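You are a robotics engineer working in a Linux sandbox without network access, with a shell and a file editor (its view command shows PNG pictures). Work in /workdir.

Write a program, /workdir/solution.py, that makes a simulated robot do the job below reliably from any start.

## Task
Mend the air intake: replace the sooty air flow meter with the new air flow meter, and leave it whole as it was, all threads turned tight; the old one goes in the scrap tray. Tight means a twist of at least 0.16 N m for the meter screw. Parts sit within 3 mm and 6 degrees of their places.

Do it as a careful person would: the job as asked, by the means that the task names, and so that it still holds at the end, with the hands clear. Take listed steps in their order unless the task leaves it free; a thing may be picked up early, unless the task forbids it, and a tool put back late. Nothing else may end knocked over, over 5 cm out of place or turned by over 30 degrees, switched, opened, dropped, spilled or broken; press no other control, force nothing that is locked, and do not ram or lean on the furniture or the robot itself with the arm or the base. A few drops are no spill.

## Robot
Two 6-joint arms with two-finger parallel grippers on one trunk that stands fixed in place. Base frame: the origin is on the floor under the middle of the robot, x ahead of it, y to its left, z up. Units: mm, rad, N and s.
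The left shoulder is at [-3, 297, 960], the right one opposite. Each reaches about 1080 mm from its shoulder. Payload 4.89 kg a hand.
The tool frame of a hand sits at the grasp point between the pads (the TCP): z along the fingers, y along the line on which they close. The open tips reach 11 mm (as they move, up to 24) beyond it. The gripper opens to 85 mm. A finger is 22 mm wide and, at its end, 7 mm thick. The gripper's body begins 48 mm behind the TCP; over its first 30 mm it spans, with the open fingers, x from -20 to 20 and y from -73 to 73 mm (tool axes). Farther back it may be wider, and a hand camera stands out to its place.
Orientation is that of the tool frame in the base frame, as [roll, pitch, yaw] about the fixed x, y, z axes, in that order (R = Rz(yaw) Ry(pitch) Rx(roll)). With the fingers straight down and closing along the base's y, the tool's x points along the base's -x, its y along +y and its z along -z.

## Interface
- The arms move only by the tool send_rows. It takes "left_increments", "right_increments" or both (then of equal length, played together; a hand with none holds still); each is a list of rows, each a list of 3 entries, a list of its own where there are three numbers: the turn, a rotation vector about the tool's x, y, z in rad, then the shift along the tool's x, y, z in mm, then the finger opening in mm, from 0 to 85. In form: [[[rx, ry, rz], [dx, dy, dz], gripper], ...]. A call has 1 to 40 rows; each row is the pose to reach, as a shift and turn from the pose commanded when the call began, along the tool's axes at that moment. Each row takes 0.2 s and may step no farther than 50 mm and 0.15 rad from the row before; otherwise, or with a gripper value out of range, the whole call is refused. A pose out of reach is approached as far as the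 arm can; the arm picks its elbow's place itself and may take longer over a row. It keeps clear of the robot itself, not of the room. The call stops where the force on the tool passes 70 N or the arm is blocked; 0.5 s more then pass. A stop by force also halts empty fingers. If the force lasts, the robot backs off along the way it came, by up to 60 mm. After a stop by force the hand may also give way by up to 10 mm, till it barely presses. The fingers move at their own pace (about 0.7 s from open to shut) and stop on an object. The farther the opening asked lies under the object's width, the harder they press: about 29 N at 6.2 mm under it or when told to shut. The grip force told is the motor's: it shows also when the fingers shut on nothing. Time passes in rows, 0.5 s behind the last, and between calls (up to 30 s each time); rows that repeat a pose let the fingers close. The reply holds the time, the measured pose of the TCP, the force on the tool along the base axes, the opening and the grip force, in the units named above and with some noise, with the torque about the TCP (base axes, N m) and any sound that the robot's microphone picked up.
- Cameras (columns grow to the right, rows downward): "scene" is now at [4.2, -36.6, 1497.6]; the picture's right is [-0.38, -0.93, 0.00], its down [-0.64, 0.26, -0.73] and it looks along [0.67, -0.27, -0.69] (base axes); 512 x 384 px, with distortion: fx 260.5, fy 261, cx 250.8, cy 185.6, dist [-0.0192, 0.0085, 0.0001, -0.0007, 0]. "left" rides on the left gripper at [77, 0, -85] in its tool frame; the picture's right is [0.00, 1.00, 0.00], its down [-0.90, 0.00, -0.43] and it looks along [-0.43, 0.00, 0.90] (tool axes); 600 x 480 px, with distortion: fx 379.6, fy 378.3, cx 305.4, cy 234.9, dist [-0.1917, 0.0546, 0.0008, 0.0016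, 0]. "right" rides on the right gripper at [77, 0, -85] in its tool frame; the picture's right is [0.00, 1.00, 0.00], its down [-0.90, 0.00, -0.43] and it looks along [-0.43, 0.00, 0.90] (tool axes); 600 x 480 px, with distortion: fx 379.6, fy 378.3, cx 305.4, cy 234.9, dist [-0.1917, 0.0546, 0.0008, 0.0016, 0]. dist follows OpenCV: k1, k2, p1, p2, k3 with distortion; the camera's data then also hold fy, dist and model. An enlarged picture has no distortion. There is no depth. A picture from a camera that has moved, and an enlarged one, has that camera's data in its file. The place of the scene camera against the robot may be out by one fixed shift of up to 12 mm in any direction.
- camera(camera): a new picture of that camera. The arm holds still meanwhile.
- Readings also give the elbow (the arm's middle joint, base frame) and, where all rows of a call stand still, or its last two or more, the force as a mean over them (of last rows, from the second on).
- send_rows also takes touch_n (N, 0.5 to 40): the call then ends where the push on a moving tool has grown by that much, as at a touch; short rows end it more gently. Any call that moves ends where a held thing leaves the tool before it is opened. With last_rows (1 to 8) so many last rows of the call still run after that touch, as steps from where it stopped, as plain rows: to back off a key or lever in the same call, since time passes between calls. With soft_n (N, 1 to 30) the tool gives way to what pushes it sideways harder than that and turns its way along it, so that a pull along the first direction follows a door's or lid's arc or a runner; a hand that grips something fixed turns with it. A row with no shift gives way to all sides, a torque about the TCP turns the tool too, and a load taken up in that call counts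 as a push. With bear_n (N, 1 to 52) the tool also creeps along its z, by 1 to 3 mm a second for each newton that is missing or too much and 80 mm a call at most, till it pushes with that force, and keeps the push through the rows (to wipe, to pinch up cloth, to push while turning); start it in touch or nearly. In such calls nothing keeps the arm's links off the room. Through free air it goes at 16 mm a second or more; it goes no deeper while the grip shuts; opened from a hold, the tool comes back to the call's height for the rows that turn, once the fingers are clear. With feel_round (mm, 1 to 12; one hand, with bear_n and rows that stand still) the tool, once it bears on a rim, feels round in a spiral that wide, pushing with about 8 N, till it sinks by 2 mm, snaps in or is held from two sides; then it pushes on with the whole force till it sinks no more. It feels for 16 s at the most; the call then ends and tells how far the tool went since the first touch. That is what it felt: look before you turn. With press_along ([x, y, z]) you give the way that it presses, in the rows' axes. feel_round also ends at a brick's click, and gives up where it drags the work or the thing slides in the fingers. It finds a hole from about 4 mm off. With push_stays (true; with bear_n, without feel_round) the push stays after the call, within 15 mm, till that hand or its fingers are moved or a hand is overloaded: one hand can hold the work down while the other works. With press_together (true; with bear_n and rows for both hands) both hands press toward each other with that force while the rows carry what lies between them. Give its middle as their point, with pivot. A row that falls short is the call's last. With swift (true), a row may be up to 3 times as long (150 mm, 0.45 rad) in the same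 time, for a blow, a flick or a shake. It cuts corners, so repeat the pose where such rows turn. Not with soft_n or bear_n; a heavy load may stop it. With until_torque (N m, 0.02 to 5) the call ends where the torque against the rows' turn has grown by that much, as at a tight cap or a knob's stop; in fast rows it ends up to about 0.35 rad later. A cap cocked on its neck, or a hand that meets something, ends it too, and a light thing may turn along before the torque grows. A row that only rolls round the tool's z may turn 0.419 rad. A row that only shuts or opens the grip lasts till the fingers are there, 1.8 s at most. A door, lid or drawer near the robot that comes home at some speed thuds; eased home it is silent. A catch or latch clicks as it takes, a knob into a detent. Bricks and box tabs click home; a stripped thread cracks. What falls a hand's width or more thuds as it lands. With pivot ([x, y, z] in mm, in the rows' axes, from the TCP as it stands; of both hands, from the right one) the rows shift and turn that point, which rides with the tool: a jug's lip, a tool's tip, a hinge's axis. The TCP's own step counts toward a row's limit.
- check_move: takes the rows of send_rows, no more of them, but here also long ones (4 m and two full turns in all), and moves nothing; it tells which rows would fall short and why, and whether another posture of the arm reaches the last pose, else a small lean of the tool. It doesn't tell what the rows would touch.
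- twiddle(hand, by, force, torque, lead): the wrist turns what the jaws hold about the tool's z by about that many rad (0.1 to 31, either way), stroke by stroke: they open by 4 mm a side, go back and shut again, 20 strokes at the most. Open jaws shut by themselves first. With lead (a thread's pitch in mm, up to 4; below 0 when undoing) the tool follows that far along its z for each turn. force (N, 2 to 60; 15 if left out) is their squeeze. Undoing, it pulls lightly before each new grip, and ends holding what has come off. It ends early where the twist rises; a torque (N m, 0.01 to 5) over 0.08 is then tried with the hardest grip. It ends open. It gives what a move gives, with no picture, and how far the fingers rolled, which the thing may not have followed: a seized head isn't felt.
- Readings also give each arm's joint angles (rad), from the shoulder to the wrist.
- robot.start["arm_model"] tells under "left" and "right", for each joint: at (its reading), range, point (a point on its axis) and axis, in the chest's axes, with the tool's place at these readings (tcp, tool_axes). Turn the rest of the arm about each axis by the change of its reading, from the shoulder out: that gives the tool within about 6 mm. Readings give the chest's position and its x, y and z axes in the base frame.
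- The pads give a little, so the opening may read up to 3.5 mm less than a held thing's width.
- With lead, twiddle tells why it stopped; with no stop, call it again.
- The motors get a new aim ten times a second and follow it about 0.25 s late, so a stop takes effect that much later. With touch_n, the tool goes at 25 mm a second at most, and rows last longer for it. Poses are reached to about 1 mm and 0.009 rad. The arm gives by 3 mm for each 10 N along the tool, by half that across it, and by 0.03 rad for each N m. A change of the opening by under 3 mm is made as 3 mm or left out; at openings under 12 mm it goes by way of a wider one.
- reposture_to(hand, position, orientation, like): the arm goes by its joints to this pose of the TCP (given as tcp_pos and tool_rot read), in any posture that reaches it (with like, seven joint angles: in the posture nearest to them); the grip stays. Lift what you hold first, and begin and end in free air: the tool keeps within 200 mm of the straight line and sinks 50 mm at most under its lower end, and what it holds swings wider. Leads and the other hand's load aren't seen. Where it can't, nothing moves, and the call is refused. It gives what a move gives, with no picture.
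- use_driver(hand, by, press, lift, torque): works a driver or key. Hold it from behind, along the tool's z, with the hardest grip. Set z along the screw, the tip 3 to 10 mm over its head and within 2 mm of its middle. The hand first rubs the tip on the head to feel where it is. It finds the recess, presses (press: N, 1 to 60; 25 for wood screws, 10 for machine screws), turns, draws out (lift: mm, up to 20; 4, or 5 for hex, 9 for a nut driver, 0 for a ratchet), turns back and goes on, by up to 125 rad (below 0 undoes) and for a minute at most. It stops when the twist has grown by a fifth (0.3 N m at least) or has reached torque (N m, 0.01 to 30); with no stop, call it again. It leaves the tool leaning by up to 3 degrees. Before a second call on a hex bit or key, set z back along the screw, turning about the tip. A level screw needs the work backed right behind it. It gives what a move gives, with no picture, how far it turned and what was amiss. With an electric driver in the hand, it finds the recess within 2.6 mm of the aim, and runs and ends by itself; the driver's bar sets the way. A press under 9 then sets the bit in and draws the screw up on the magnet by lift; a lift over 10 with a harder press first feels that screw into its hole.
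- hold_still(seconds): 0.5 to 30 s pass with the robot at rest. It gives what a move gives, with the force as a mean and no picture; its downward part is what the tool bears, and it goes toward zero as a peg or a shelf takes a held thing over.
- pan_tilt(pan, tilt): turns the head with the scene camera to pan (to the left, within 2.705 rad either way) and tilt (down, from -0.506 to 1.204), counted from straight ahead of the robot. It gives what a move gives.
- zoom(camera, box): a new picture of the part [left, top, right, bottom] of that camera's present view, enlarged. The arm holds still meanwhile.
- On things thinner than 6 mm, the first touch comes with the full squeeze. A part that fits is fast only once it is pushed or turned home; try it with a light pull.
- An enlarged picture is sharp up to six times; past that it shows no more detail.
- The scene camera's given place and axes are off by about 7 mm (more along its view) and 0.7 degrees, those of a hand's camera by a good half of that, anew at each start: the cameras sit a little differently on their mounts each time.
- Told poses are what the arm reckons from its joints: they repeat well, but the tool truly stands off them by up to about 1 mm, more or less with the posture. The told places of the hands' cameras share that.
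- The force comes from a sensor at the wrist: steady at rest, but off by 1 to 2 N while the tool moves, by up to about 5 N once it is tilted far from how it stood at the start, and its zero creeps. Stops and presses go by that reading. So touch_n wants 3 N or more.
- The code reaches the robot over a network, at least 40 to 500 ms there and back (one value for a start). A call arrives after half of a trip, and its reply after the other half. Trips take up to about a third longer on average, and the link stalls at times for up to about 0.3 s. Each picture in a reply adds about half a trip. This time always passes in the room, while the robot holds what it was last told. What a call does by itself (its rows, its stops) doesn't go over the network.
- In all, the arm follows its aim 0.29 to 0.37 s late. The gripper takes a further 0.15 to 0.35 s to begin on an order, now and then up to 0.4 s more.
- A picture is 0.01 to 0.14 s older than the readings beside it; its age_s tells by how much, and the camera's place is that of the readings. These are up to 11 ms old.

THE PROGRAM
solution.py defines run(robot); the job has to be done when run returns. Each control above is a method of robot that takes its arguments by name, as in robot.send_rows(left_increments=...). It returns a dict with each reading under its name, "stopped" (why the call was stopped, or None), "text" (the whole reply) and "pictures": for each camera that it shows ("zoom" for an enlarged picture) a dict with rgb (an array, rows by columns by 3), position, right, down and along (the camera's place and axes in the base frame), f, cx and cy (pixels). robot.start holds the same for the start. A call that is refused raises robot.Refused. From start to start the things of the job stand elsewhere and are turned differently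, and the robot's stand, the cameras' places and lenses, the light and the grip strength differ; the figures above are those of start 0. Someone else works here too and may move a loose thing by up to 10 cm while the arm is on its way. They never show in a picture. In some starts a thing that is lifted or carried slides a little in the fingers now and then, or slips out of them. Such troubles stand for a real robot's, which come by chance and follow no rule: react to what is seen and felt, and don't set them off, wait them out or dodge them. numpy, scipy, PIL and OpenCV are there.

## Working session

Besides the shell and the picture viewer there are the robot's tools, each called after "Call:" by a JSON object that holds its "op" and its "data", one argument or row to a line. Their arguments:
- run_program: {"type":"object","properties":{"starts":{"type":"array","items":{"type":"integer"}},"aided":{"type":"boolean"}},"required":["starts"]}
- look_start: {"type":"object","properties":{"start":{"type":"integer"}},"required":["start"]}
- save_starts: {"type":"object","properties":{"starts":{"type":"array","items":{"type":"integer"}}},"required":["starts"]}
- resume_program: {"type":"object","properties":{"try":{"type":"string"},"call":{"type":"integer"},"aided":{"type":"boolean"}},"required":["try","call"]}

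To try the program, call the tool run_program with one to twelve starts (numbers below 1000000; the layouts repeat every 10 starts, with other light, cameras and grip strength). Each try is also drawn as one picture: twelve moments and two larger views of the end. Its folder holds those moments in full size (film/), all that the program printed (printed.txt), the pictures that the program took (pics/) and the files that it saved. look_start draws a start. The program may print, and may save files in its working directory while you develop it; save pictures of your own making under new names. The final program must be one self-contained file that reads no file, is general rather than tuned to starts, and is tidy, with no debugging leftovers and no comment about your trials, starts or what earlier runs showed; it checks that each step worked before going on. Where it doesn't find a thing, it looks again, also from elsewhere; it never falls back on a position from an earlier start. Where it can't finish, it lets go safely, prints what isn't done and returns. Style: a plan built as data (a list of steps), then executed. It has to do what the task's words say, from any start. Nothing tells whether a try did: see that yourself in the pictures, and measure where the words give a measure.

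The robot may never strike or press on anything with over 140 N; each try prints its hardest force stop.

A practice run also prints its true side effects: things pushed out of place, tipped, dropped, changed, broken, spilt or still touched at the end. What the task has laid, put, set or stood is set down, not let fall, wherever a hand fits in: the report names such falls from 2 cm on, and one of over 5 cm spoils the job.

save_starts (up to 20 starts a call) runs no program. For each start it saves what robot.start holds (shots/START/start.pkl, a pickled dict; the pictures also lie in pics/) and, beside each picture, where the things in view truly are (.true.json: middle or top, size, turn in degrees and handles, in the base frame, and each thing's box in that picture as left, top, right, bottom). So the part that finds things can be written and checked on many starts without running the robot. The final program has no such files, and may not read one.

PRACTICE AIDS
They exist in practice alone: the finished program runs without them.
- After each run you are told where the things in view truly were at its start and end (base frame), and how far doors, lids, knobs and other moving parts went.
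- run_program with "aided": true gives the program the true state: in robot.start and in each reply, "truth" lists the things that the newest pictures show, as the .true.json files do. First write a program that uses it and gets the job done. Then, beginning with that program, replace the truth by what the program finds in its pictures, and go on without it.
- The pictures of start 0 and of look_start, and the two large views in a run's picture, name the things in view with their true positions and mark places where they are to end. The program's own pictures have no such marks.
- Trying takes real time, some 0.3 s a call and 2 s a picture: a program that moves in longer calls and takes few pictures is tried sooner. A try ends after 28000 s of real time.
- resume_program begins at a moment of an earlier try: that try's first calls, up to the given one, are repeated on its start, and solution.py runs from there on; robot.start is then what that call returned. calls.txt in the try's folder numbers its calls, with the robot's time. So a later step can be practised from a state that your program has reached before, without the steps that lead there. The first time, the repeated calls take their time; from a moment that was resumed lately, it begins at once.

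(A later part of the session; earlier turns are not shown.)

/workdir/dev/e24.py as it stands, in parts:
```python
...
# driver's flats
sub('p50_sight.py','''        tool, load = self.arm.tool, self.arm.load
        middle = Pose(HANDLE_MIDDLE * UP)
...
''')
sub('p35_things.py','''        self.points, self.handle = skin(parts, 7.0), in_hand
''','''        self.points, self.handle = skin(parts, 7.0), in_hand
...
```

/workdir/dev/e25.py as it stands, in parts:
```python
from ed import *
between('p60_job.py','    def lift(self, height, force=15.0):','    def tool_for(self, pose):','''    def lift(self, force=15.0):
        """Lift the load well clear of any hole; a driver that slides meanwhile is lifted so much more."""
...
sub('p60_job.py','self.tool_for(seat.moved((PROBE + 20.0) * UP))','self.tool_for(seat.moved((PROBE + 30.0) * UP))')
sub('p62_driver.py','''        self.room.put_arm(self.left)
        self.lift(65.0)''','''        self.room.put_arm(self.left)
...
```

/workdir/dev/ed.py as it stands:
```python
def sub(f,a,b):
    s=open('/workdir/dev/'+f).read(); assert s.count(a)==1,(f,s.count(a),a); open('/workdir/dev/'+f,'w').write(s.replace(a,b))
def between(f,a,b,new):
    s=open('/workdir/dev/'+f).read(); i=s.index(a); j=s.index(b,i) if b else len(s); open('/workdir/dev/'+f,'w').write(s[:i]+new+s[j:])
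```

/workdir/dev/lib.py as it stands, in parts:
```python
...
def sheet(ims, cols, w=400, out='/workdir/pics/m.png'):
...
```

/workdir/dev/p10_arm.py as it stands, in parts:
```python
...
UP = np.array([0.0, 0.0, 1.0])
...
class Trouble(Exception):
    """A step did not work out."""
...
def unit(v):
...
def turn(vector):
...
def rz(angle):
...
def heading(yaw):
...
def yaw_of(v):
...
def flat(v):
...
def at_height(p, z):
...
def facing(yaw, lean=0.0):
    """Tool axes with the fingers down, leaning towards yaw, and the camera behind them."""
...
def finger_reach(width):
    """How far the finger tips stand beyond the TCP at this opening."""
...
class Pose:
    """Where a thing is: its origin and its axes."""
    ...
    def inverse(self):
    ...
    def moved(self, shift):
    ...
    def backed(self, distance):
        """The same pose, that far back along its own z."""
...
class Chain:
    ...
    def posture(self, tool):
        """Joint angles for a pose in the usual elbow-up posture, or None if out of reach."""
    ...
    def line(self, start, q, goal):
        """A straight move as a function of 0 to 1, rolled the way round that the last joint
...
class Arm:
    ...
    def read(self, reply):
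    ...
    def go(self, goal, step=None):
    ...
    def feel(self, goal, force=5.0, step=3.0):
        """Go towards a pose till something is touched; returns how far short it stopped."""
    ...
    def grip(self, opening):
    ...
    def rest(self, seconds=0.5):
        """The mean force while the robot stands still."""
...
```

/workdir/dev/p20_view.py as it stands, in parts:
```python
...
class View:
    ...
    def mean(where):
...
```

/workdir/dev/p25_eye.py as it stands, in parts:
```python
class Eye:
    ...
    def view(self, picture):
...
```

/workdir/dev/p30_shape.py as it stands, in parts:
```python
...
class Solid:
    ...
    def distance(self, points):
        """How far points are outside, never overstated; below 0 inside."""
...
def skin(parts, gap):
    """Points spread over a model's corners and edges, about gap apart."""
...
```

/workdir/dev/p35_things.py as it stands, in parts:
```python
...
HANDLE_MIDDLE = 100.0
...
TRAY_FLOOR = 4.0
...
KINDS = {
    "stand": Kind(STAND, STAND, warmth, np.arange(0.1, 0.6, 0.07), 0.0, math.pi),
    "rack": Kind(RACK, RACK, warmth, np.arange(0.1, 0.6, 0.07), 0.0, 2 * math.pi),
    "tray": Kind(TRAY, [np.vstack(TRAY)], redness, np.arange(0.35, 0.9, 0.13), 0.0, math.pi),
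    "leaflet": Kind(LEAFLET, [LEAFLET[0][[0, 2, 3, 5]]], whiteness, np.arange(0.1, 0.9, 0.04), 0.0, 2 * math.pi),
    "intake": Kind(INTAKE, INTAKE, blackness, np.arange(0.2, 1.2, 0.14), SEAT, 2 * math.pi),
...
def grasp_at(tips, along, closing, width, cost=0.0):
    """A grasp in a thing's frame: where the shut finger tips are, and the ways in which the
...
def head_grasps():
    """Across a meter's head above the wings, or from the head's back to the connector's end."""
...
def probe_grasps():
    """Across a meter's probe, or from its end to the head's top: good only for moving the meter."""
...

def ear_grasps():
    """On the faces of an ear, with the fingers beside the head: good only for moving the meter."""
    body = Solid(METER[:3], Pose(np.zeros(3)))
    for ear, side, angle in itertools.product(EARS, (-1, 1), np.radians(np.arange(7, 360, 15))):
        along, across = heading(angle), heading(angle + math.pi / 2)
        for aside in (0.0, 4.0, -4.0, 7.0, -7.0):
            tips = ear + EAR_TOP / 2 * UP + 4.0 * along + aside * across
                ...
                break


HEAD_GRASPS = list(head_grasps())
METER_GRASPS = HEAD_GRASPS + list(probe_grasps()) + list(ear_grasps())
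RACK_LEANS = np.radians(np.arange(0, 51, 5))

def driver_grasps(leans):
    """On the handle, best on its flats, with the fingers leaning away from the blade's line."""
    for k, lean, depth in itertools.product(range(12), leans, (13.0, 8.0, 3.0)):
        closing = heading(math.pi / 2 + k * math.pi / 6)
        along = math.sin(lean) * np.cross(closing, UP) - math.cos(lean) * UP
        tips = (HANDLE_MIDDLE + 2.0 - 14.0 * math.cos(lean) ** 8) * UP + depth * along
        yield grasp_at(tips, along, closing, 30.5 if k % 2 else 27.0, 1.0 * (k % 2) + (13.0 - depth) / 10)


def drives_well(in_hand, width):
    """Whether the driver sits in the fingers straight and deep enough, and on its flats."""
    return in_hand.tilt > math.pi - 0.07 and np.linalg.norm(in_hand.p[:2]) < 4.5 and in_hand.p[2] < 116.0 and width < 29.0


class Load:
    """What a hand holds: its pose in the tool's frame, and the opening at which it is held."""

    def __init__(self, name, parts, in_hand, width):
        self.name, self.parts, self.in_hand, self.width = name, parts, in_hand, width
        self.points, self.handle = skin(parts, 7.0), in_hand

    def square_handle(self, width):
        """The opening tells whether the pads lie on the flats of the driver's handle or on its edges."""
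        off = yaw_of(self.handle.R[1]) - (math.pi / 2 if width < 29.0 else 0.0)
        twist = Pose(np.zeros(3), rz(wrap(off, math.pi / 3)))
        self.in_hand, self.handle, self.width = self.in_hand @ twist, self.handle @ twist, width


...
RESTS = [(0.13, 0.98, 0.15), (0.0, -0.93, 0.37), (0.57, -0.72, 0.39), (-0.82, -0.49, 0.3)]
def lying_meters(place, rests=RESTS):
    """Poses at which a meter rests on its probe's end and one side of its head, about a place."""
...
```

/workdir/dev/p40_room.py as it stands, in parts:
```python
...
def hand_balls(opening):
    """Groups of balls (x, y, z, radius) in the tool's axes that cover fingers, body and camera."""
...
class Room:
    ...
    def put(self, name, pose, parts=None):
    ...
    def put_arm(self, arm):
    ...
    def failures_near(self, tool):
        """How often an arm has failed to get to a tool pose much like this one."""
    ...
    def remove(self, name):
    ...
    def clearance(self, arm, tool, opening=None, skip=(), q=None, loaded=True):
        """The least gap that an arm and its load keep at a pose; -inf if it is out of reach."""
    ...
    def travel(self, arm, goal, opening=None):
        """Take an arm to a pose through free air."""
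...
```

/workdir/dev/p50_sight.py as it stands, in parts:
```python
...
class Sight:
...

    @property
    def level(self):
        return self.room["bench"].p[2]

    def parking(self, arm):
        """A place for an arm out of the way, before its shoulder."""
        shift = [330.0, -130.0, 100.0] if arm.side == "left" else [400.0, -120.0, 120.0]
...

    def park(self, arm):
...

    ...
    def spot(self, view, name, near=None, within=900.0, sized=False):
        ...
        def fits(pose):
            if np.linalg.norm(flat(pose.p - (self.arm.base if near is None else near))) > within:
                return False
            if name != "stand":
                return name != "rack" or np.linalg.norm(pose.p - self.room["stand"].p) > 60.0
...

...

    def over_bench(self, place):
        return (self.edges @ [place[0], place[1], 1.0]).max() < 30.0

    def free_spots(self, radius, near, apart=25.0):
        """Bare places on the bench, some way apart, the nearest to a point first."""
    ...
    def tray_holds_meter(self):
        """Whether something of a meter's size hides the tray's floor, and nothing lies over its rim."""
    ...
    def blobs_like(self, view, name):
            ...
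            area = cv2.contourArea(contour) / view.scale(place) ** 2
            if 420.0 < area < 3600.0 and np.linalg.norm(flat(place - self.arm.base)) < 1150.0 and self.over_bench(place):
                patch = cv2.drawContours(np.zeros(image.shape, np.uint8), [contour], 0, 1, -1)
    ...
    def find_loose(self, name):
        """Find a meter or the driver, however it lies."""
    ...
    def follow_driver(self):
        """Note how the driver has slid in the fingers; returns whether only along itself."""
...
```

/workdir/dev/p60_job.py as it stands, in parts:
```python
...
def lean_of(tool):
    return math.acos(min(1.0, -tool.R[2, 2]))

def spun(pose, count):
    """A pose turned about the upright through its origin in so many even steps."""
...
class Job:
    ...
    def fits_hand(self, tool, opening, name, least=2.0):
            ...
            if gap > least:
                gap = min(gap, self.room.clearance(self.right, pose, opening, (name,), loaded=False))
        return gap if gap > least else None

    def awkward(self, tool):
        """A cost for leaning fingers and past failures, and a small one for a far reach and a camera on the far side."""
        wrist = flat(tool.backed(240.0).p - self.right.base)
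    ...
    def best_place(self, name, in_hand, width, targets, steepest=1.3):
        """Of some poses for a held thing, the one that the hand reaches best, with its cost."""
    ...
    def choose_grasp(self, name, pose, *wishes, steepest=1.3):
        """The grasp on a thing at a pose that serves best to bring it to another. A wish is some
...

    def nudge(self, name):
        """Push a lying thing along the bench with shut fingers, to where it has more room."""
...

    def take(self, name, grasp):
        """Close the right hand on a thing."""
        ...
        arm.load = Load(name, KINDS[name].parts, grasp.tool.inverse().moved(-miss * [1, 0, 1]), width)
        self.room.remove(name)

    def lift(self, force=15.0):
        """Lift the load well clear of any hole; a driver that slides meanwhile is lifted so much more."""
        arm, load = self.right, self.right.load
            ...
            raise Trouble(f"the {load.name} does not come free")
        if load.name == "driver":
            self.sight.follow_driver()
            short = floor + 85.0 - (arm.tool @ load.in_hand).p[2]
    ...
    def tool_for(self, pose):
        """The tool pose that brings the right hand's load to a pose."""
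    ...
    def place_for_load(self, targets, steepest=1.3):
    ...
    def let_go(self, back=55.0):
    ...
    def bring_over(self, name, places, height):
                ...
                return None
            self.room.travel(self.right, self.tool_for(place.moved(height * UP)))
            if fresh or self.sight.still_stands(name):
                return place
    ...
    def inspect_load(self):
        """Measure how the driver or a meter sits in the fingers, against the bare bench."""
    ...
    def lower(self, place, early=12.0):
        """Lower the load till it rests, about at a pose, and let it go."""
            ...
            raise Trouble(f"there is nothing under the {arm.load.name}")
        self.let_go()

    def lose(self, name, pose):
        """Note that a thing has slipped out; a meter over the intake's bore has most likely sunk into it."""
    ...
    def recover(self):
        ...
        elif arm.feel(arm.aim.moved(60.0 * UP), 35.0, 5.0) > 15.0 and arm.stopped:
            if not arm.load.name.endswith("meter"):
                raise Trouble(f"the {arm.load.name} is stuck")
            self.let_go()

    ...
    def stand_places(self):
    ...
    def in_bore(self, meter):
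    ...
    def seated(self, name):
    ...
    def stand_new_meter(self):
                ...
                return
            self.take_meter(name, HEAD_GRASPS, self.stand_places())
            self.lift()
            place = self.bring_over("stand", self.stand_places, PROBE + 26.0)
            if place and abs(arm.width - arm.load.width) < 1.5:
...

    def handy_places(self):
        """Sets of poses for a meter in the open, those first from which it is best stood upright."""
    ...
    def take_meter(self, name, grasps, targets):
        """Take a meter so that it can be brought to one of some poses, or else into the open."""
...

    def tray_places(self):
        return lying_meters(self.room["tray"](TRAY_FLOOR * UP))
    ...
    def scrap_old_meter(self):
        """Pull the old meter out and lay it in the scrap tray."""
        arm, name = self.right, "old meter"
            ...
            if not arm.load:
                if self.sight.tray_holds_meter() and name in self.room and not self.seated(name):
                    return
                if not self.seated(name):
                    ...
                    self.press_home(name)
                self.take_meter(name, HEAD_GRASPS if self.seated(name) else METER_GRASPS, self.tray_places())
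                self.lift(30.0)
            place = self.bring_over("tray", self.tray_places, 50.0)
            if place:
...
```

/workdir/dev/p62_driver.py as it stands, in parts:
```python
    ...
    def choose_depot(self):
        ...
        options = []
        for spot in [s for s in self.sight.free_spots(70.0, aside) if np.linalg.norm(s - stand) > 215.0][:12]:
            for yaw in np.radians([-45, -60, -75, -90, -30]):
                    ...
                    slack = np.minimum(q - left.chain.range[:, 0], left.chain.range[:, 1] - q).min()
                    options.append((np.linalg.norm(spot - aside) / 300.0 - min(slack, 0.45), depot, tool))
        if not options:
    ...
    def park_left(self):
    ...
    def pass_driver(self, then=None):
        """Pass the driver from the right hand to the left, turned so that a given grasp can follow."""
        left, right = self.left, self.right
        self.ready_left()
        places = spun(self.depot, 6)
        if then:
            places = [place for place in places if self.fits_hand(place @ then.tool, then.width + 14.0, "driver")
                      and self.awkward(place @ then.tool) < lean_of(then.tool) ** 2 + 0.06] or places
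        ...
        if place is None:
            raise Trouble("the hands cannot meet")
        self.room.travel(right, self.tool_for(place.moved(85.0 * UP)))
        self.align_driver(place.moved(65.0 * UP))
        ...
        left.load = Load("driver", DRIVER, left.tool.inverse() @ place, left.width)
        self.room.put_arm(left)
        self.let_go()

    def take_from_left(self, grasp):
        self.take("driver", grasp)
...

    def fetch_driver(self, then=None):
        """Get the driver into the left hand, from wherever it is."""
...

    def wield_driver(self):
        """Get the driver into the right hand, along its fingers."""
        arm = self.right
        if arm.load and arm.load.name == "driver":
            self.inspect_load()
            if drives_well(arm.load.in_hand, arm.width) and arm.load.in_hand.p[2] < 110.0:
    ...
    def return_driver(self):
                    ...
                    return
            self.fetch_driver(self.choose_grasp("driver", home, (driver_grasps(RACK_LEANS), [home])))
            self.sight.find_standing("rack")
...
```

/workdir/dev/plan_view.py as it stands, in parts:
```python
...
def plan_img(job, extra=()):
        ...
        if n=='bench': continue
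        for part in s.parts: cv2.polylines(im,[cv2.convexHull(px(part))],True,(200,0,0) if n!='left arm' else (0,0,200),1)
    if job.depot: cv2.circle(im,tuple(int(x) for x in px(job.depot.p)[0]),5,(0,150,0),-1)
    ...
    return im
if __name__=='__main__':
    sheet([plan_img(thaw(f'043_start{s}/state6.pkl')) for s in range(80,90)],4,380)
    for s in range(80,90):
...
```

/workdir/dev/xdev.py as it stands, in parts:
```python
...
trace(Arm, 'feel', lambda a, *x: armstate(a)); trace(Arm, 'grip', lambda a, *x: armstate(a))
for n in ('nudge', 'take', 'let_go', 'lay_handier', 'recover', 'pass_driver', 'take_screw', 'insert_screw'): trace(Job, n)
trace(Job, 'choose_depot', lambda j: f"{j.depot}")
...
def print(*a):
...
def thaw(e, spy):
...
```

View /workdir/pics/m.png

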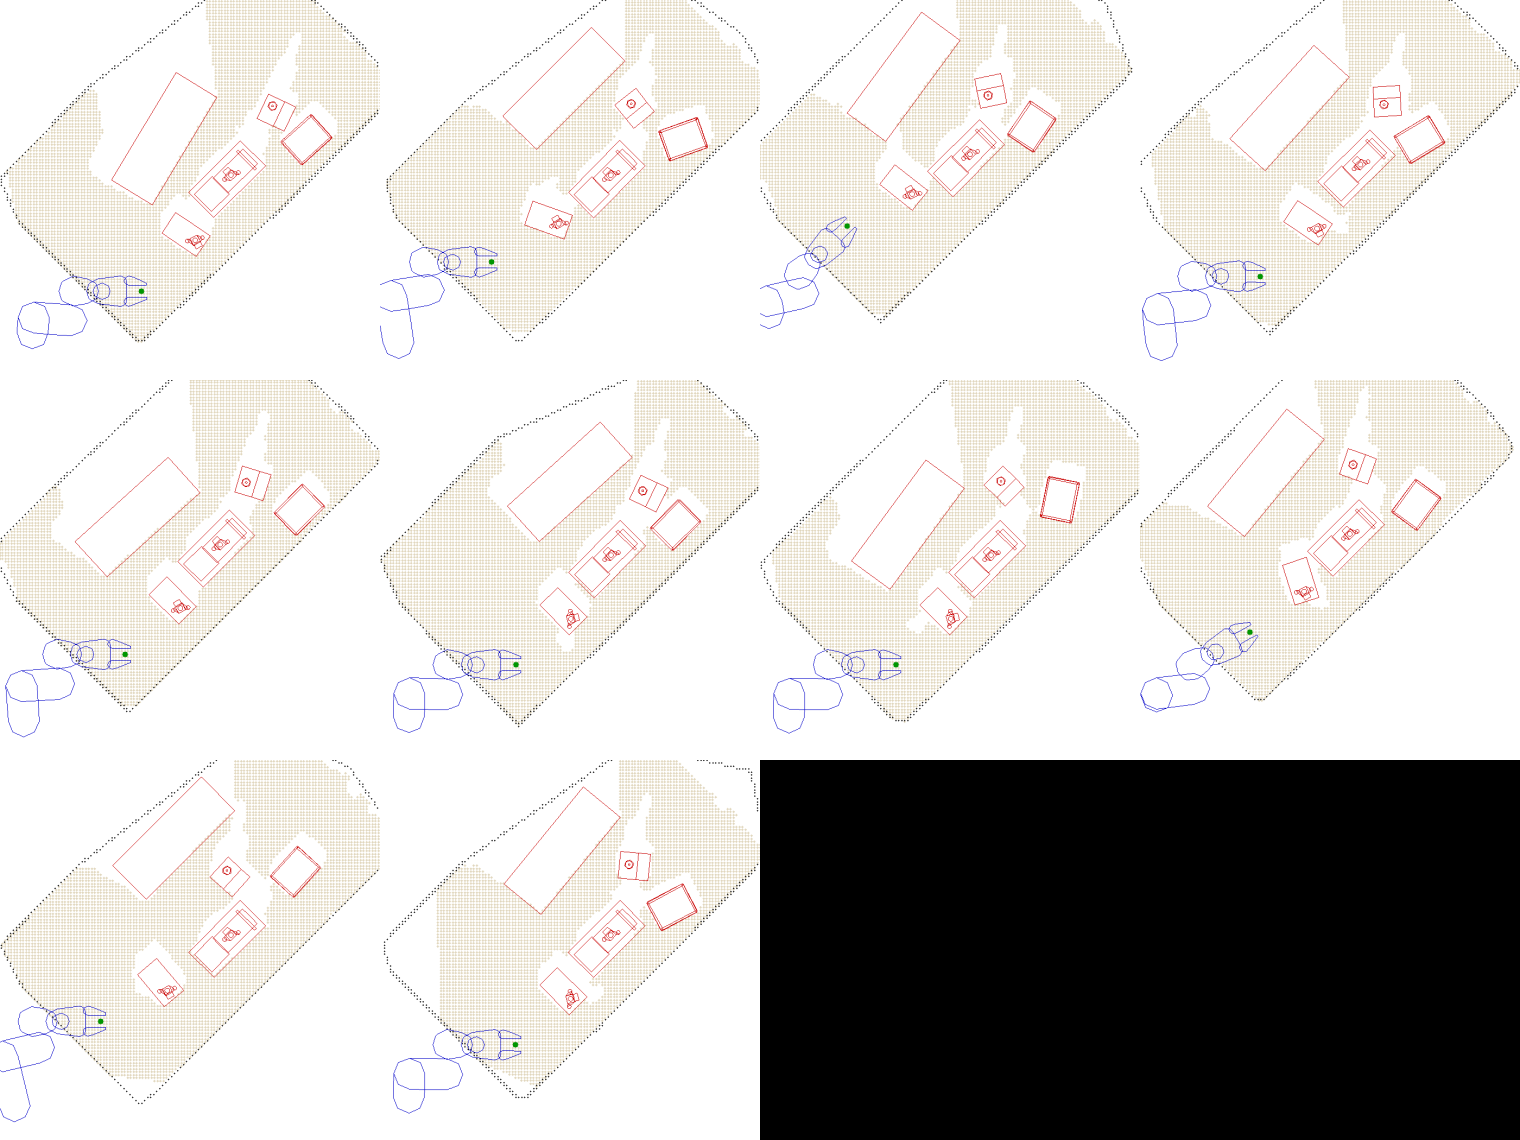

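```bash
cd /workdir/dev; mkdir -p old2; cp p*.py old2/; cat > e26.py <<'E'
from ed import *
sub('p35_things.py','''def ear_grasps():''','''def connector_grasps():
    """Across a meter's connector: good only for moving the meter."""
    for side, angle in itertools.product((-1, 1), np.radians(np.arange(-90, 91, 22.5))):
        s, c = math.sin(angle), math.cos(angle)
        yield grasp_at([6 * s, 14.5 + 11 * abs(s), 9], [s, -c, 0], side * UP, 9.3, 0.5)
        yield grasp_at([0, 14.5 + 11 * abs(s), 9 + 4 * s], [0, -c, s], [side, 0, 0], 23.2, 0.5)


def ear_grasps():''')
between('p35_things.py','HEAD_GRASPS = list(head_grasps())','def drives_well','''def driver_grasps(leans):
    """On the handle, best on its flats, with the fingers leaning away from the blade's line."""
    for k, lean, depth in itertools.product(range(12), leans, (13.0, 8.0, 3.0)):
        closing = heading(math.pi / 2 + k * math.pi / 6)
        along = math.sin(lean) * np.cross(closing, UP) - math.cos(lean) * UP
        tips = (HANDLE_MIDDLE + 2.0 - 14.0 * math.cos(lean) ** 8) * UP + depth * along
        yield grasp_at(tips, along, closing, 30.5 if k % 2 else 27.0, 1.0 * (k % 2) + (13.0 - depth) / 10)


def blade_grasps():
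    """Across the driver's blade: good only for moving the driver."""
    for k, side, lean in itertools.product(range(18), (-1, 1), np.radians([65, 90, 115, 135])):
        closing = heading(k * math.pi / 9)
        along = side * math.sin(lean) * np.cross(closing, UP) - math.cos(lean) * UP
        yield grasp_at(32.0 * UP + 6.0 * along, along, closing, 6.0, 1.5)


HEAD_GRASPS = list(head_grasps())
METER_GRASPS = HEAD_GRASPS + list(probe_grasps()) + list(connector_grasps()) + list(ear_grasps())
RACK_GRASPS = list(driver_grasps(np.radians(np.arange(0, 56, 5))))
LYING_GRASPS = list(driver_grasps(np.radians([45, 60, 75, 90])))
DRIVER_GRASPS = LYING_GRASPS + list(driver_grasps(np.radians([110, 128, -45, -65, -90, -110, -128]))) + list(blade_grasps())


''')
sub('p35_things.py','''    def square_handle(self, width):''','''    @property
    def shows_handle(self):
        """Whether this is the driver, held by its handle with the blade in the camera's view."""
        return self.name == "driver" and self.width > 20.0 and self.in_hand.R[:, 2] @ unit([-1, 0, -1]) > 0.55

    def square_handle(self, width):''')
open('p35_things.py','a').write('''

def lying_drivers(place):
    """Poses at which the driver lies on its handle, about a place."""
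    return [Pose(place + 14.0 * UP, rz(yaw) @ turn([math.pi / 2, 0, 0]) @ rz(roll)) @ Pose(-70.0 * UP)
            for yaw, roll in itertools.product(np.radians(np.arange(0, 360, 30)), repeat=2)]
''')
sub('p60_job.py','''                gap = min(gap, self.room.clearance(self.right, pose, opening, (name,), loaded=False))
        return gap if gap > least else None
''','''                gap = min(gap, self.room.clearance(self.right, pose, opening, (name,), loaded=False))
        if gap <= least:
            return None
        return gap if self.right.chain.posture(tool.moved(95.0 * UP)) is not None else min(gap, 3.0)
''')
between('p60_job.py','    def nudge(self, name):','    def take(self, name, grasp):','''    def roomier(self, name):
        """Shifts along the bench that give a lying thing more room, the best first."""
        points = self.room[name](skin(KINDS[name].parts, 7.0))
        points[:, 2] = np.maximum(points[:, 2], self.sight.level + 22.0)
        middle = points.mean(axis=0)

        def gap(shift):
            return self.room.gap(np.c_[points + shift, np.zeros(len(points))], (name, "bench"))

        shifts = [length * heading(yaw) for yaw in np.radians(np.arange(0, 360, 15)) for length in (22.0, 45.0)]
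        shifts = [shift for shift in shifts if min(gap(s * shift) for s in (0.2, 0.45, 0.7, 1.0)) > min(gap(0.0), 0.0) - 1.5
                  and self.sight.over_bench(middle + 130.0 * unit(shift))]
        return sorted(shifts, key=lambda shift: -min(gap(shift), 40.0) - shift @ unit(flat(self.right.base - middle)) / 3)

    def choose_push(self, name):
        """The tool poses at the start and the end of a push with shut fingers that gives a thing more room."""
        arm, room, thing = self.right, self.room, self.room.things[name]
        points, finger = thing.pose(skin(KINDS[name].seen, 7.0)), np.vstack(hand_balls(0.0)[:2])[:, :3]
        middle, shifts = points.mean(axis=0), self.roomier(name)
        heights = np.arange(max(points[:, 2].min(), self.sight.level) + 5.0, points[:, 2].max() - 4.0, 6.0)[:5]
        for some, aside in itertools.product((shifts[:10], shifts[10:]), (0.0, 14.0, -14.0)):
            for shift, height, lean, swing in itertools.product(some, heights, (0.0, 0.4, 0.8), (0, 0.7, -0.7, 1.5, -1.5)):
                way, axes = unit(shift), facing(yaw_of(middle - arm.base) + swing, lean)
                tips = at_height(middle, height + 11.0 * math.sin(lean)) + aside * np.cross(UP, way)
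                start = Pose(tips, axes).backed(finger_reach(0.0))
                fingers = np.vstack([start(finger) + z * UP for z in (0.0, 10.0, 20.0)])
                near = thing.distance(fingers - np.arange(0.0, 110.0, 2.0)[:, None, None] * way).min(axis=1) < 4.0
                start = start.moved(-2.0 * np.argmin(near) * way)
                path = [start.moved(s * (shift + 4.0 * way) + z * UP) for z in (0.0, 30.0, 70.0) for s in (0.0, 0.5, 1.0)]
                if near[:3].all() and not room.failures_near(start) \\
                        and all(room.clearance(arm, tool, 0.0, (name,)) > 1.5 for tool in path):
                    return start, path[2]
        raise Trouble(f"the hand can neither take nor push the {name}")

    def nudge(self, name):
        """Push a lying thing along the bench with shut fingers, to where it has more room."""
        arm, room = self.right, self.room
        start, end = self.choose_push(name)
        room.failures.append(start)
        room.travel(arm, start.moved(70.0 * UP), 0.0)
        if arm.feel(start, 6.0, 5.0) < 2.0:
            arm.feel(end, 8.0, 4.0)
            room.put(name, room[name].moved(flat(arm.tool.p - start.p)))
            arm.go(arm.aim.moved(3.0 * unit(start.p - end.p)))
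        arm.go(arm.aim.moved(70.0 * UP), step=15.0)
        arm.grip(50.0)

''')
sub('p60_job.py','''        self.room.remove(name)

    def lift(self''','''        self.room.remove(name)
        self.sight.lost.pop(name, None)

    def lift(self''')
sub('p60_job.py','''        if load.name == "driver":
            self.sight.follow_driver()''','''        if load.shows_handle:
            self.sight.follow_driver()''')
sub('p60_job.py','''            self.room.travel(self.right, self.tool_for(place.moved(height * UP)))
            if fresh''','''            tools = [self.tool_for(place.moved(h * UP)) for h in np.arange(height, 0.0, -10.0)]
            self.room.travel(self.right, next(tool for tool in tools if self.right.chain.posture(tool) is not None))
            if fresh''')
sub('p60_job.py','''            if not arm.load.name.endswith("meter"):
                raise Trouble(f"the {arm.load.name} is stuck")
            self.let_go()''','''            self.let_go()''')
# move the general pick-up steps out of the meters' section
between('p60_job.py','    def handy_places(self):','    def tray_places(self):','')
sub('p60_job.py','''    def lose(self, name, pose):''','''    def handy_places(self, name):
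        """Sets of poses for a thing in the open, those first from which a meter is best stood upright."""
        base, stand = self.right.base, self.room["stand"].p
        spots = self.sight.free_spots(80.0, stand + 160.0 * unit(flat(base - stand)))[:12:4]
        if name == "driver":
            yield [pose for spot in spots for pose in lying_drivers(spot)]
            return
        for rests, facing_base in ((RESTS[:1], 0.3), (RESTS[:3], 0.3), (RESTS, -1.0)):
            yield [pose for spot in spots for pose in lying_meters(spot, rests)
                   if pose.R[:, 2] @ unit(flat(base - spot)) > facing_base]

    def grasp_for(self, name, grasps, targets, steepest=1.3):
        """A grasp with which a thing can be brought to one of some poses, or else into the open."""
        moving = DRIVER_GRASPS if name == "driver" else METER_GRASPS
        handy = [(moving, places) for places in self.handy_places(name)]
        try:
            return self.choose_grasp(name, self.room[name], (grasps, targets), steepest=steepest)
        except Cramped:
            return self.choose_grasp(name, self.room[name], *handy)

    def pick_up(self, name, grasps, targets, steepest=1.3):
        """Take a thing and lift it; one that the fingers cannot get round is pushed to where it has more room."""
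        try:
            self.take(name, self.grasp_for(name, grasps, targets, steepest))
        except Cramped:
            if not self.seated(name):
                self.nudge(name)
            raise
        self.lift(30.0 if self.in_bore(self.right.tool @ self.right.load.in_hand) else 15.0)

    def lay_handier(self):
        """Lay the held thing down in the open, to take it anew."""
        name = self.right.load.name
        for places in self.handy_places(name):
            place = self.place_for_load(places)
            if place:
                self.room.travel(self.right, self.tool_for(place.moved(35.0 * UP)))
                return self.lower(place, 30.0)
        raise Trouble(f"there is no room to lay the {name} down")

    def lose(self, name, pose):''')
sub('p60_job.py','''            self.take_meter(name, HEAD_GRASPS, self.stand_places())
            self.lift()
''','''            self.pick_up(name, HEAD_GRASPS, self.stand_places())
''')
sub('p60_job.py','''                if self.sight.tray_holds_meter() and name in self.room and not self.seated(name):
                    return''','''                if self.sight.tray_holds_meter() and name not in self.sight.lost and not self.seated(name):
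                    return''')
sub('p60_job.py','''                self.take_meter(name, HEAD_GRASPS if self.seated(name) else METER_GRASPS, self.tray_places())
                self.lift(30.0)
''','''                self.pick_up(name, HEAD_GRASPS if self.seated(name) else METER_GRASPS, self.tray_places())
''')
# the driver
sub('p62_driver.py','''        """Pass the driver from the right hand to the left, turned so that a given grasp can follow."""
        left, right = self.left, self.right
''','''        """Pass the driver from the right hand to the left, turned so that a given grasp can follow.
        Returns False if the hands cannot meet as it is held."""
        left, right = self.left, self.right
        if not right.load.shows_handle:
            return False
''')
sub('p62_driver.py','''            raise Trouble("the hands cannot meet")
''','''            return False
''')
sub('p62_driver.py','''        self.room.put_arm(left)
        self.let_go()
''','''        self.room.put_arm(left)
        self.let_go()
        return True
''')
between('p62_driver.py','    def fetch_driver(self, then=None):','    def wield_driver(self):','''    def pick_up_driver(self):
        """Find the driver and lift it with the right hand; the left makes way for one that lies on the bench."""
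        pose = self.sight.find_loose("driver")
        self.driver_yaw = pose.yaw if self.driver_yaw is None else self.driver_yaw
        handle, left_arm = pose(HANDLE_MIDDLE * UP), self.room.things["left arm"]
        if handle[2] < self.sight.level + 50.0 and left_arm.distance(handle + np.outer([0, 90, 180], UP)).min() < 200.0:
            self.sight.park(self.right)
            self.park_left()
        self.pick_up("driver", RACK_GRASPS if pose.tilt < 0.5 else LYING_GRASPS, spun(self.depot, 6), 1.7)

    def fetch_driver(self, then=None):
        """Get the driver into the left hand, from wherever it is."""
        if self.left.load:
            self.left.rest()
            return
        for _ in range(3):
            if not self.right.load:
                self.pick_up_driver()
            if self.pass_driver(then):
                return
            self.lay_handier()
        raise Trouble("the driver cannot be passed to the left hand")

''')
sub('p62_driver.py','''        if arm.load and arm.load.name == "driver":
            self.inspect_load()''','''        if arm.load and arm.load.shows_handle:
            self.inspect_load()''')
s=open('p62_driver.py').read().replace('driver_grasps(RACK_LEANS)','RACK_GRASPS'); open('p62_driver.py','w').write(s)
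sub('p62_driver.py','''                    options.append((np.linalg.norm(spot - aside) / 300.0 - min(slack, 0.45), depot, tool))''','''                    cost = np.linalg.norm(spot - aside) / 300.0 - min(self.sight.inside_edges(spot), 200.0) / 150.0
                    options.append((cost - min(slack, 0.45), depot, tool))''')
sub('p62_driver.py','> 215.0][:12]:','> 215.0][:20]:')
sub('p50_sight.py','''    def over_bench(self, place):
        return (self.edges @ [place[0], place[1], 1.0]).max() < 30.0
''','''    def inside_edges(self, place):
        """How far a place lies inside the bench's edges."""
        return -(self.edges @ [place[0], place[1], 1.0]).max()
''')
sub('p50_sight.py','and self.over_bench(place):','and self.inside_edges(place) > -30.0:')
sub('p60_job.py','self.sight.over_bench(middle + 130.0 * unit(shift))]','self.sight.inside_edges(middle + shift) > min(self.sight.inside_edges(middle), 70.0)]')
s=open('xdev.py').read().replace("('nudge', 'take',","('nudge', 'choose_push', 'take',"); open('xdev.py','w').write(s)
E
python3 e26.py; nproc; cat > t34.py <<'E'
from plan_view import *
import sys, multiprocessing as mp
def sample(job, kind, rng):
    room=job.room; lvl=job.sight.level
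    name='driver' if kind.startswith('d') else 'old meter'
    pts=skin(KINDS[name].parts,5.0)
    for _ in range(5000):
        if kind=='tray': c=room['tray']([rng.uniform(-45,45),rng.uniform(-30,30),TRAY_FLOOR])
        else:
            a,b=(job.depot.p,room['rack'].p) if name=='driver' else (room['stand'].p,room['tray'].p)
            c=at_height(a+rng.uniform()*(b-a)+rng.normal(0,110 if name=='driver' else 70,3),lvl)
        if name=='driver':
            pose=Pose(c+13.3*UP, rz(rng.uniform(0,7))@turn([math.pi/2,0,0]))@Pose(-70*UP)
            if kind=='dup': pose=Pose(c+126.2*UP, rz(rng.uniform(0,7))@turn([math.pi,0,0]))
        else:
            p=lying_meters(np.zeros(3),[RESTS[rng.integers(4)]])[0]; pose=Pose(c,rz(rng.uniform(0,7)))@p
        w=pose(pts)+0.5*UP
        if job.sight.inside_edges(c)>30 and room.gap(np.c_[w,np.zeros(len(w))],(name,'bench'))>0: return name,pose
def trial(arg):
    s,kind,seed=arg
    job=thaw(f'043_start{s}/state6.pkl'); rng=np.random.default_rng(seed); room=job.room
    if kind.startswith('d'): room.remove('left arm')
    name,pose=sample(job,kind,rng); room.put(name,pose); log=[]; t0=time.time()
    for k in range(4):
        grasps,targets,st=((LYING_GRASPS,spun(job.depot,6),1.7) if name=='driver' else (METER_GRASPS,job.tray_places(),1.3))
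        try:
            g=job.grasp_for(name,grasps,targets,st)
            log.append('direct' if any(g is x for x in grasps) and job.best_place(name,g.tool.inverse(),g.width,targets,st)[1] else 'handy'); break
        except Cramped:
            try: a,b=job.choose_push(name)
            except Trouble: log.append('STUCK'); break
            room.failures.append(a); room.put(name,room[name].moved((b.p-a.p)*(1-4/np.linalg.norm(b.p-a.p)))); log.append('push')
    return s,kind,seed,log,pose.p,pose.R,time.time()-t0
if __name__=='__main__':
    kinds=sys.argv[1].split(','); n=int(sys.argv[2])
    res=mp.Pool().map(trial,[(s,k,s*1000+i) for k in kinds for s in range(80,90) for i in range(n)],1)
    for k in kinds: print(k,collections.Counter(' '.join(r[3]) for r in res if r[1]==k), 'max t',max(r[6] for r in res if r[1]==k))
    for r in res:
        if r[3][-1] in('STUCK','push'): print(r[:4],r[4])
    pickle.dump(res,open('cover.pkl','wb'))
E
export OMP_NUM_THREADS=1 OPENBLAS_NUM_THREADS=1; time python3 t34.py tray,meter,driver,dup 4
```

```text
2multiprocessing.pool.RemoteTraceback: 
"""
Traceback (most recent call last):
  File "/workdir/dev/t34.py", line 27, in trial
    g=job.grasp_for(name,grasps,targets,st)
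  File "<string>", line 1838, in grasp_for
  File "<string>", line 1684, in choose_grasp
  File "<string>", line 1685, in <genexpr>
  File "<string>", line 1629, in lean_of
ValueError: math domain error
"""

The above exception was the direct cause of the following exception:

Traceback (most recent call last):
  File "/workdir/dev/t34.py", line 36, in <module>
    res=mp.Pool().map(trial,[(s,k,s*1000+i) for k in kinds for s in range(80,90) for i in range(n)],1)
ValueError: math domain error

real	6m18.719s
user	11m35.961s
sys	0m1.112s
```

```bash
cd /workdir/dev; python3 - <<'E'
from ed import *
sub('p60_job.py','return math.acos(min(1.0, -tool.R[2, 2]))','return math.pi - tool.tilt')
E
export OMP_NUM_THREADS=1 OPENBLAS_NUM_THREADS=1; cat > t35.py <<'E'
from t34 import *
import cProfile, pstats
pr=cProfile.Profile(); pr.enable()
for a in [(86,'tray',1),(81,'meter',2),(88,'driver',3),(80,'dup',4),(83,'tray',5),(83,'driver',5)]:
    r=trial(a); print(r[:4],r[4],round(r[6],1))
pr.disable(); pstats.Stats(pr).sort_stats('cumtime').print_stats(22)
E
python3 t35.py | cut -c1-150
```

```text
(86, 'tray', 1, ['direct']) [ 976.308 -511.344  759.734] 0.7
(81, 'meter', 2, ['direct']) [ 771.572 -125.878  765.017] 0.4
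(88, 'driver', 3, ['handy']) [467.784   9.372 752.776] 0.4
(80, 'dup', 4, ['handy']) [ 977.128 -195.04   866.484] 1.5
(83, 'tray', 5, ['direct']) [ 955.525 -447.637  765.158] 0.7
(83, 'driver', 5, ['direct']) [ 759.06  -203.336  754.051] 0.1
         5299852 function calls (5298118 primitive calls) in 4.764 seconds

   Ordered by: cumulative time
   List reduced from 235 to 22 due to restriction <22>

   ncalls  tottime  percall  cumtime  percall filename:lineno(function)
        6    0.001    0.000    4.763    0.794 /workdir/dev/t34.py:19(trial)
        6    0.000    0.000    3.724    0.621 <string>:1833(grasp_for)
        8    0.003    0.000    3.636    0.455 <string>:1679(choose_grasp)
     2789    0.009    0.000    3.603    0.001 <string>:1649(fits_hand)
       44    0.006    0.000    2.546    0.058 <string>:1666(best_place)
      958    0.002    0.000    2.430    0.003 <string>:1086(clearance)
     1122    0.004    0.000    2.081    0.002 <string>:158(posture)
     1122    0.174    0.000    2.061    0.002 <string>:140(solve)
    38481    0.543    0.000    1.234    0.000 <string>:583(distance)
     4631    0.053    0.000    1.221    0.000 <string>:1079(gap)
     3747    0.015    0.000    1.212    0.000 <string>:1082(hand_gap)
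        6    0.001    0.000    0.888    0.148 /workdir/dev/t34.py:3(sample)
        6    0.125    0.021    0.878    0.146 <string>:597(skin)
   299931    0.850    0.000    0.850    0.000 {method 'reduce' of 'numpy.ufunc' objects}
    11912    0.479    0.000    0.598    0.000 <string>:130(forward)
    11039    0.129    0.000    0.561    0.000 <string>:47(turn_of)
   145166    0.042    0.000    0.552    0.000 {method 'max' of 'numpy.ndarray' objects}
```

```bash
cd /workdir/dev; export OMP_NUM_THREADS=1 OPENBLAS_NUM_THREADS=1; time python3 t34.py tray,meter,driver,dup 4; python3 - <<'E'
import pickle
for r in sorted(pickle.load(open('/workdir/dev/cover.pkl','rb')),key=lambda r:-r[6])[:12]: print(r[:4],r[4].round(),round(r[6]))
E
```

```text
tray Counter({'direct': 38, 'push direct': 2}) max t 1.9720590114593506
meter Counter({'direct': 39, 'push push push push': 1}) max t 9.124493837356567
driver Counter({'direct': 28, 'handy': 6, 'STUCK': 2, 'push push STUCK': 1, 'push push handy': 1, 'push push push push': 1, 'push direct': 1}) max t 50.86230134963989
dup Counter({'handy': 27, 'push handy': 4, 'STUCK': 3, 'push push push handy': 2, 'push push handy': 2, 'push STUCK': 2}) max t 114.28281545639038
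(82, 'meter', 82003, ['push', 'push', 'push', 'push']) [978.983  -7.674 761.363]
(81, 'driver', 81003, ['push', 'push', 'STUCK']) [ 990.07  -273.98   754.483]
(82, 'driver', 82000, ['STUCK']) [1141.718  -76.676  754.255]
(83, 'driver', 83000, ['push', 'push', 'push', 'push']) [ 936.891 -318.278  754.051]
(89, 'driver', 89001, ['STUCK']) [1118.226 -354.805  754.439]
(82, 'dup', 82000, ['STUCK']) [1174.427 -138.564  867.155]
(82, 'dup', 82003, ['STUCK']) [1072.314 -203.343  867.155]
(84, 'dup', 84003, ['push', 'STUCK']) [1075.332 -155.648  866.472]
(87, 'dup', 87000, ['push', 'STUCK']) [1040.111 -115.044  866.553]
(89, 'dup', 89002, ['STUCK']) [1166.873 -398.906  867.339]
(87, 'dup', 87000, ['push', 'STUCK']) [1040. -115.  867.] 114
(89, 'dup', 89002, ['STUCK']) [1167. -399.  867.] 95
(82, 'dup', 82000, ['STUCK']) [1174. -139.  867.] 74
(84, 'dup', 84003, ['push', 'STUCK']) [1075. -156.  866.] 61
(89, 'driver', 89001, ['STUCK']) [1118. -355.  754.] 51
(82, 'dup', 82003, ['STUCK']) [1072. -203.  867.] 37
(82, 'driver', 82000, ['STUCK']) [1142.  -77.  754.] 36
(87, 'dup', 87003, ['push', 'push', 'push', 'handy']) [816. -35. 867.] 33
(81, 'driver', 81003, ['push', 'push', 'STUCK']) [ 990. -274.  754.] 30
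(83, 'dup', 83000, ['push', 'push', 'handy']) [ 963. -246.  867.] 26
(82, 'meter', 82003, ['push', 'push', 'push', 'push']) [979.  -8. 761.] 9
(80, 'dup', 80000, ['push', 'push', 'push', 'handy']) [1022. -206.  866.] 9
real	7m8.909s
user	12m57.039s
sys	0m1.376s
```

```bash
cd /workdir/dev; cat > t36.py <<'E'
from t34 import *
res=[r for r in pickle.load(open('cover.pkl','rb')) if r[3][-1] in('STUCK','push') and r[1]!='dup']+[r for r in pickle.load(open('cover.pkl','rb')) if r[3][-1] in('STUCK','push') and r[1]=='dup'][:3]
ims=[]
for r in res:
    job=thaw(f'043_start{r[0]}/state6.pkl'); job.room.put('driver' if r[1][0]=='d' else 'old meter',Pose(r[4],r[5])); im=plan_img(job)[60:460,150:550].copy(); cv2.putText(im,f'{r[0]} {r[1]} {len(r[3])}',(5,20),0,0.6,(0,0,0)); ims.append(im)
sheet(ims,4,380)
E
python3 t36.py
```

```text
(no output)
```

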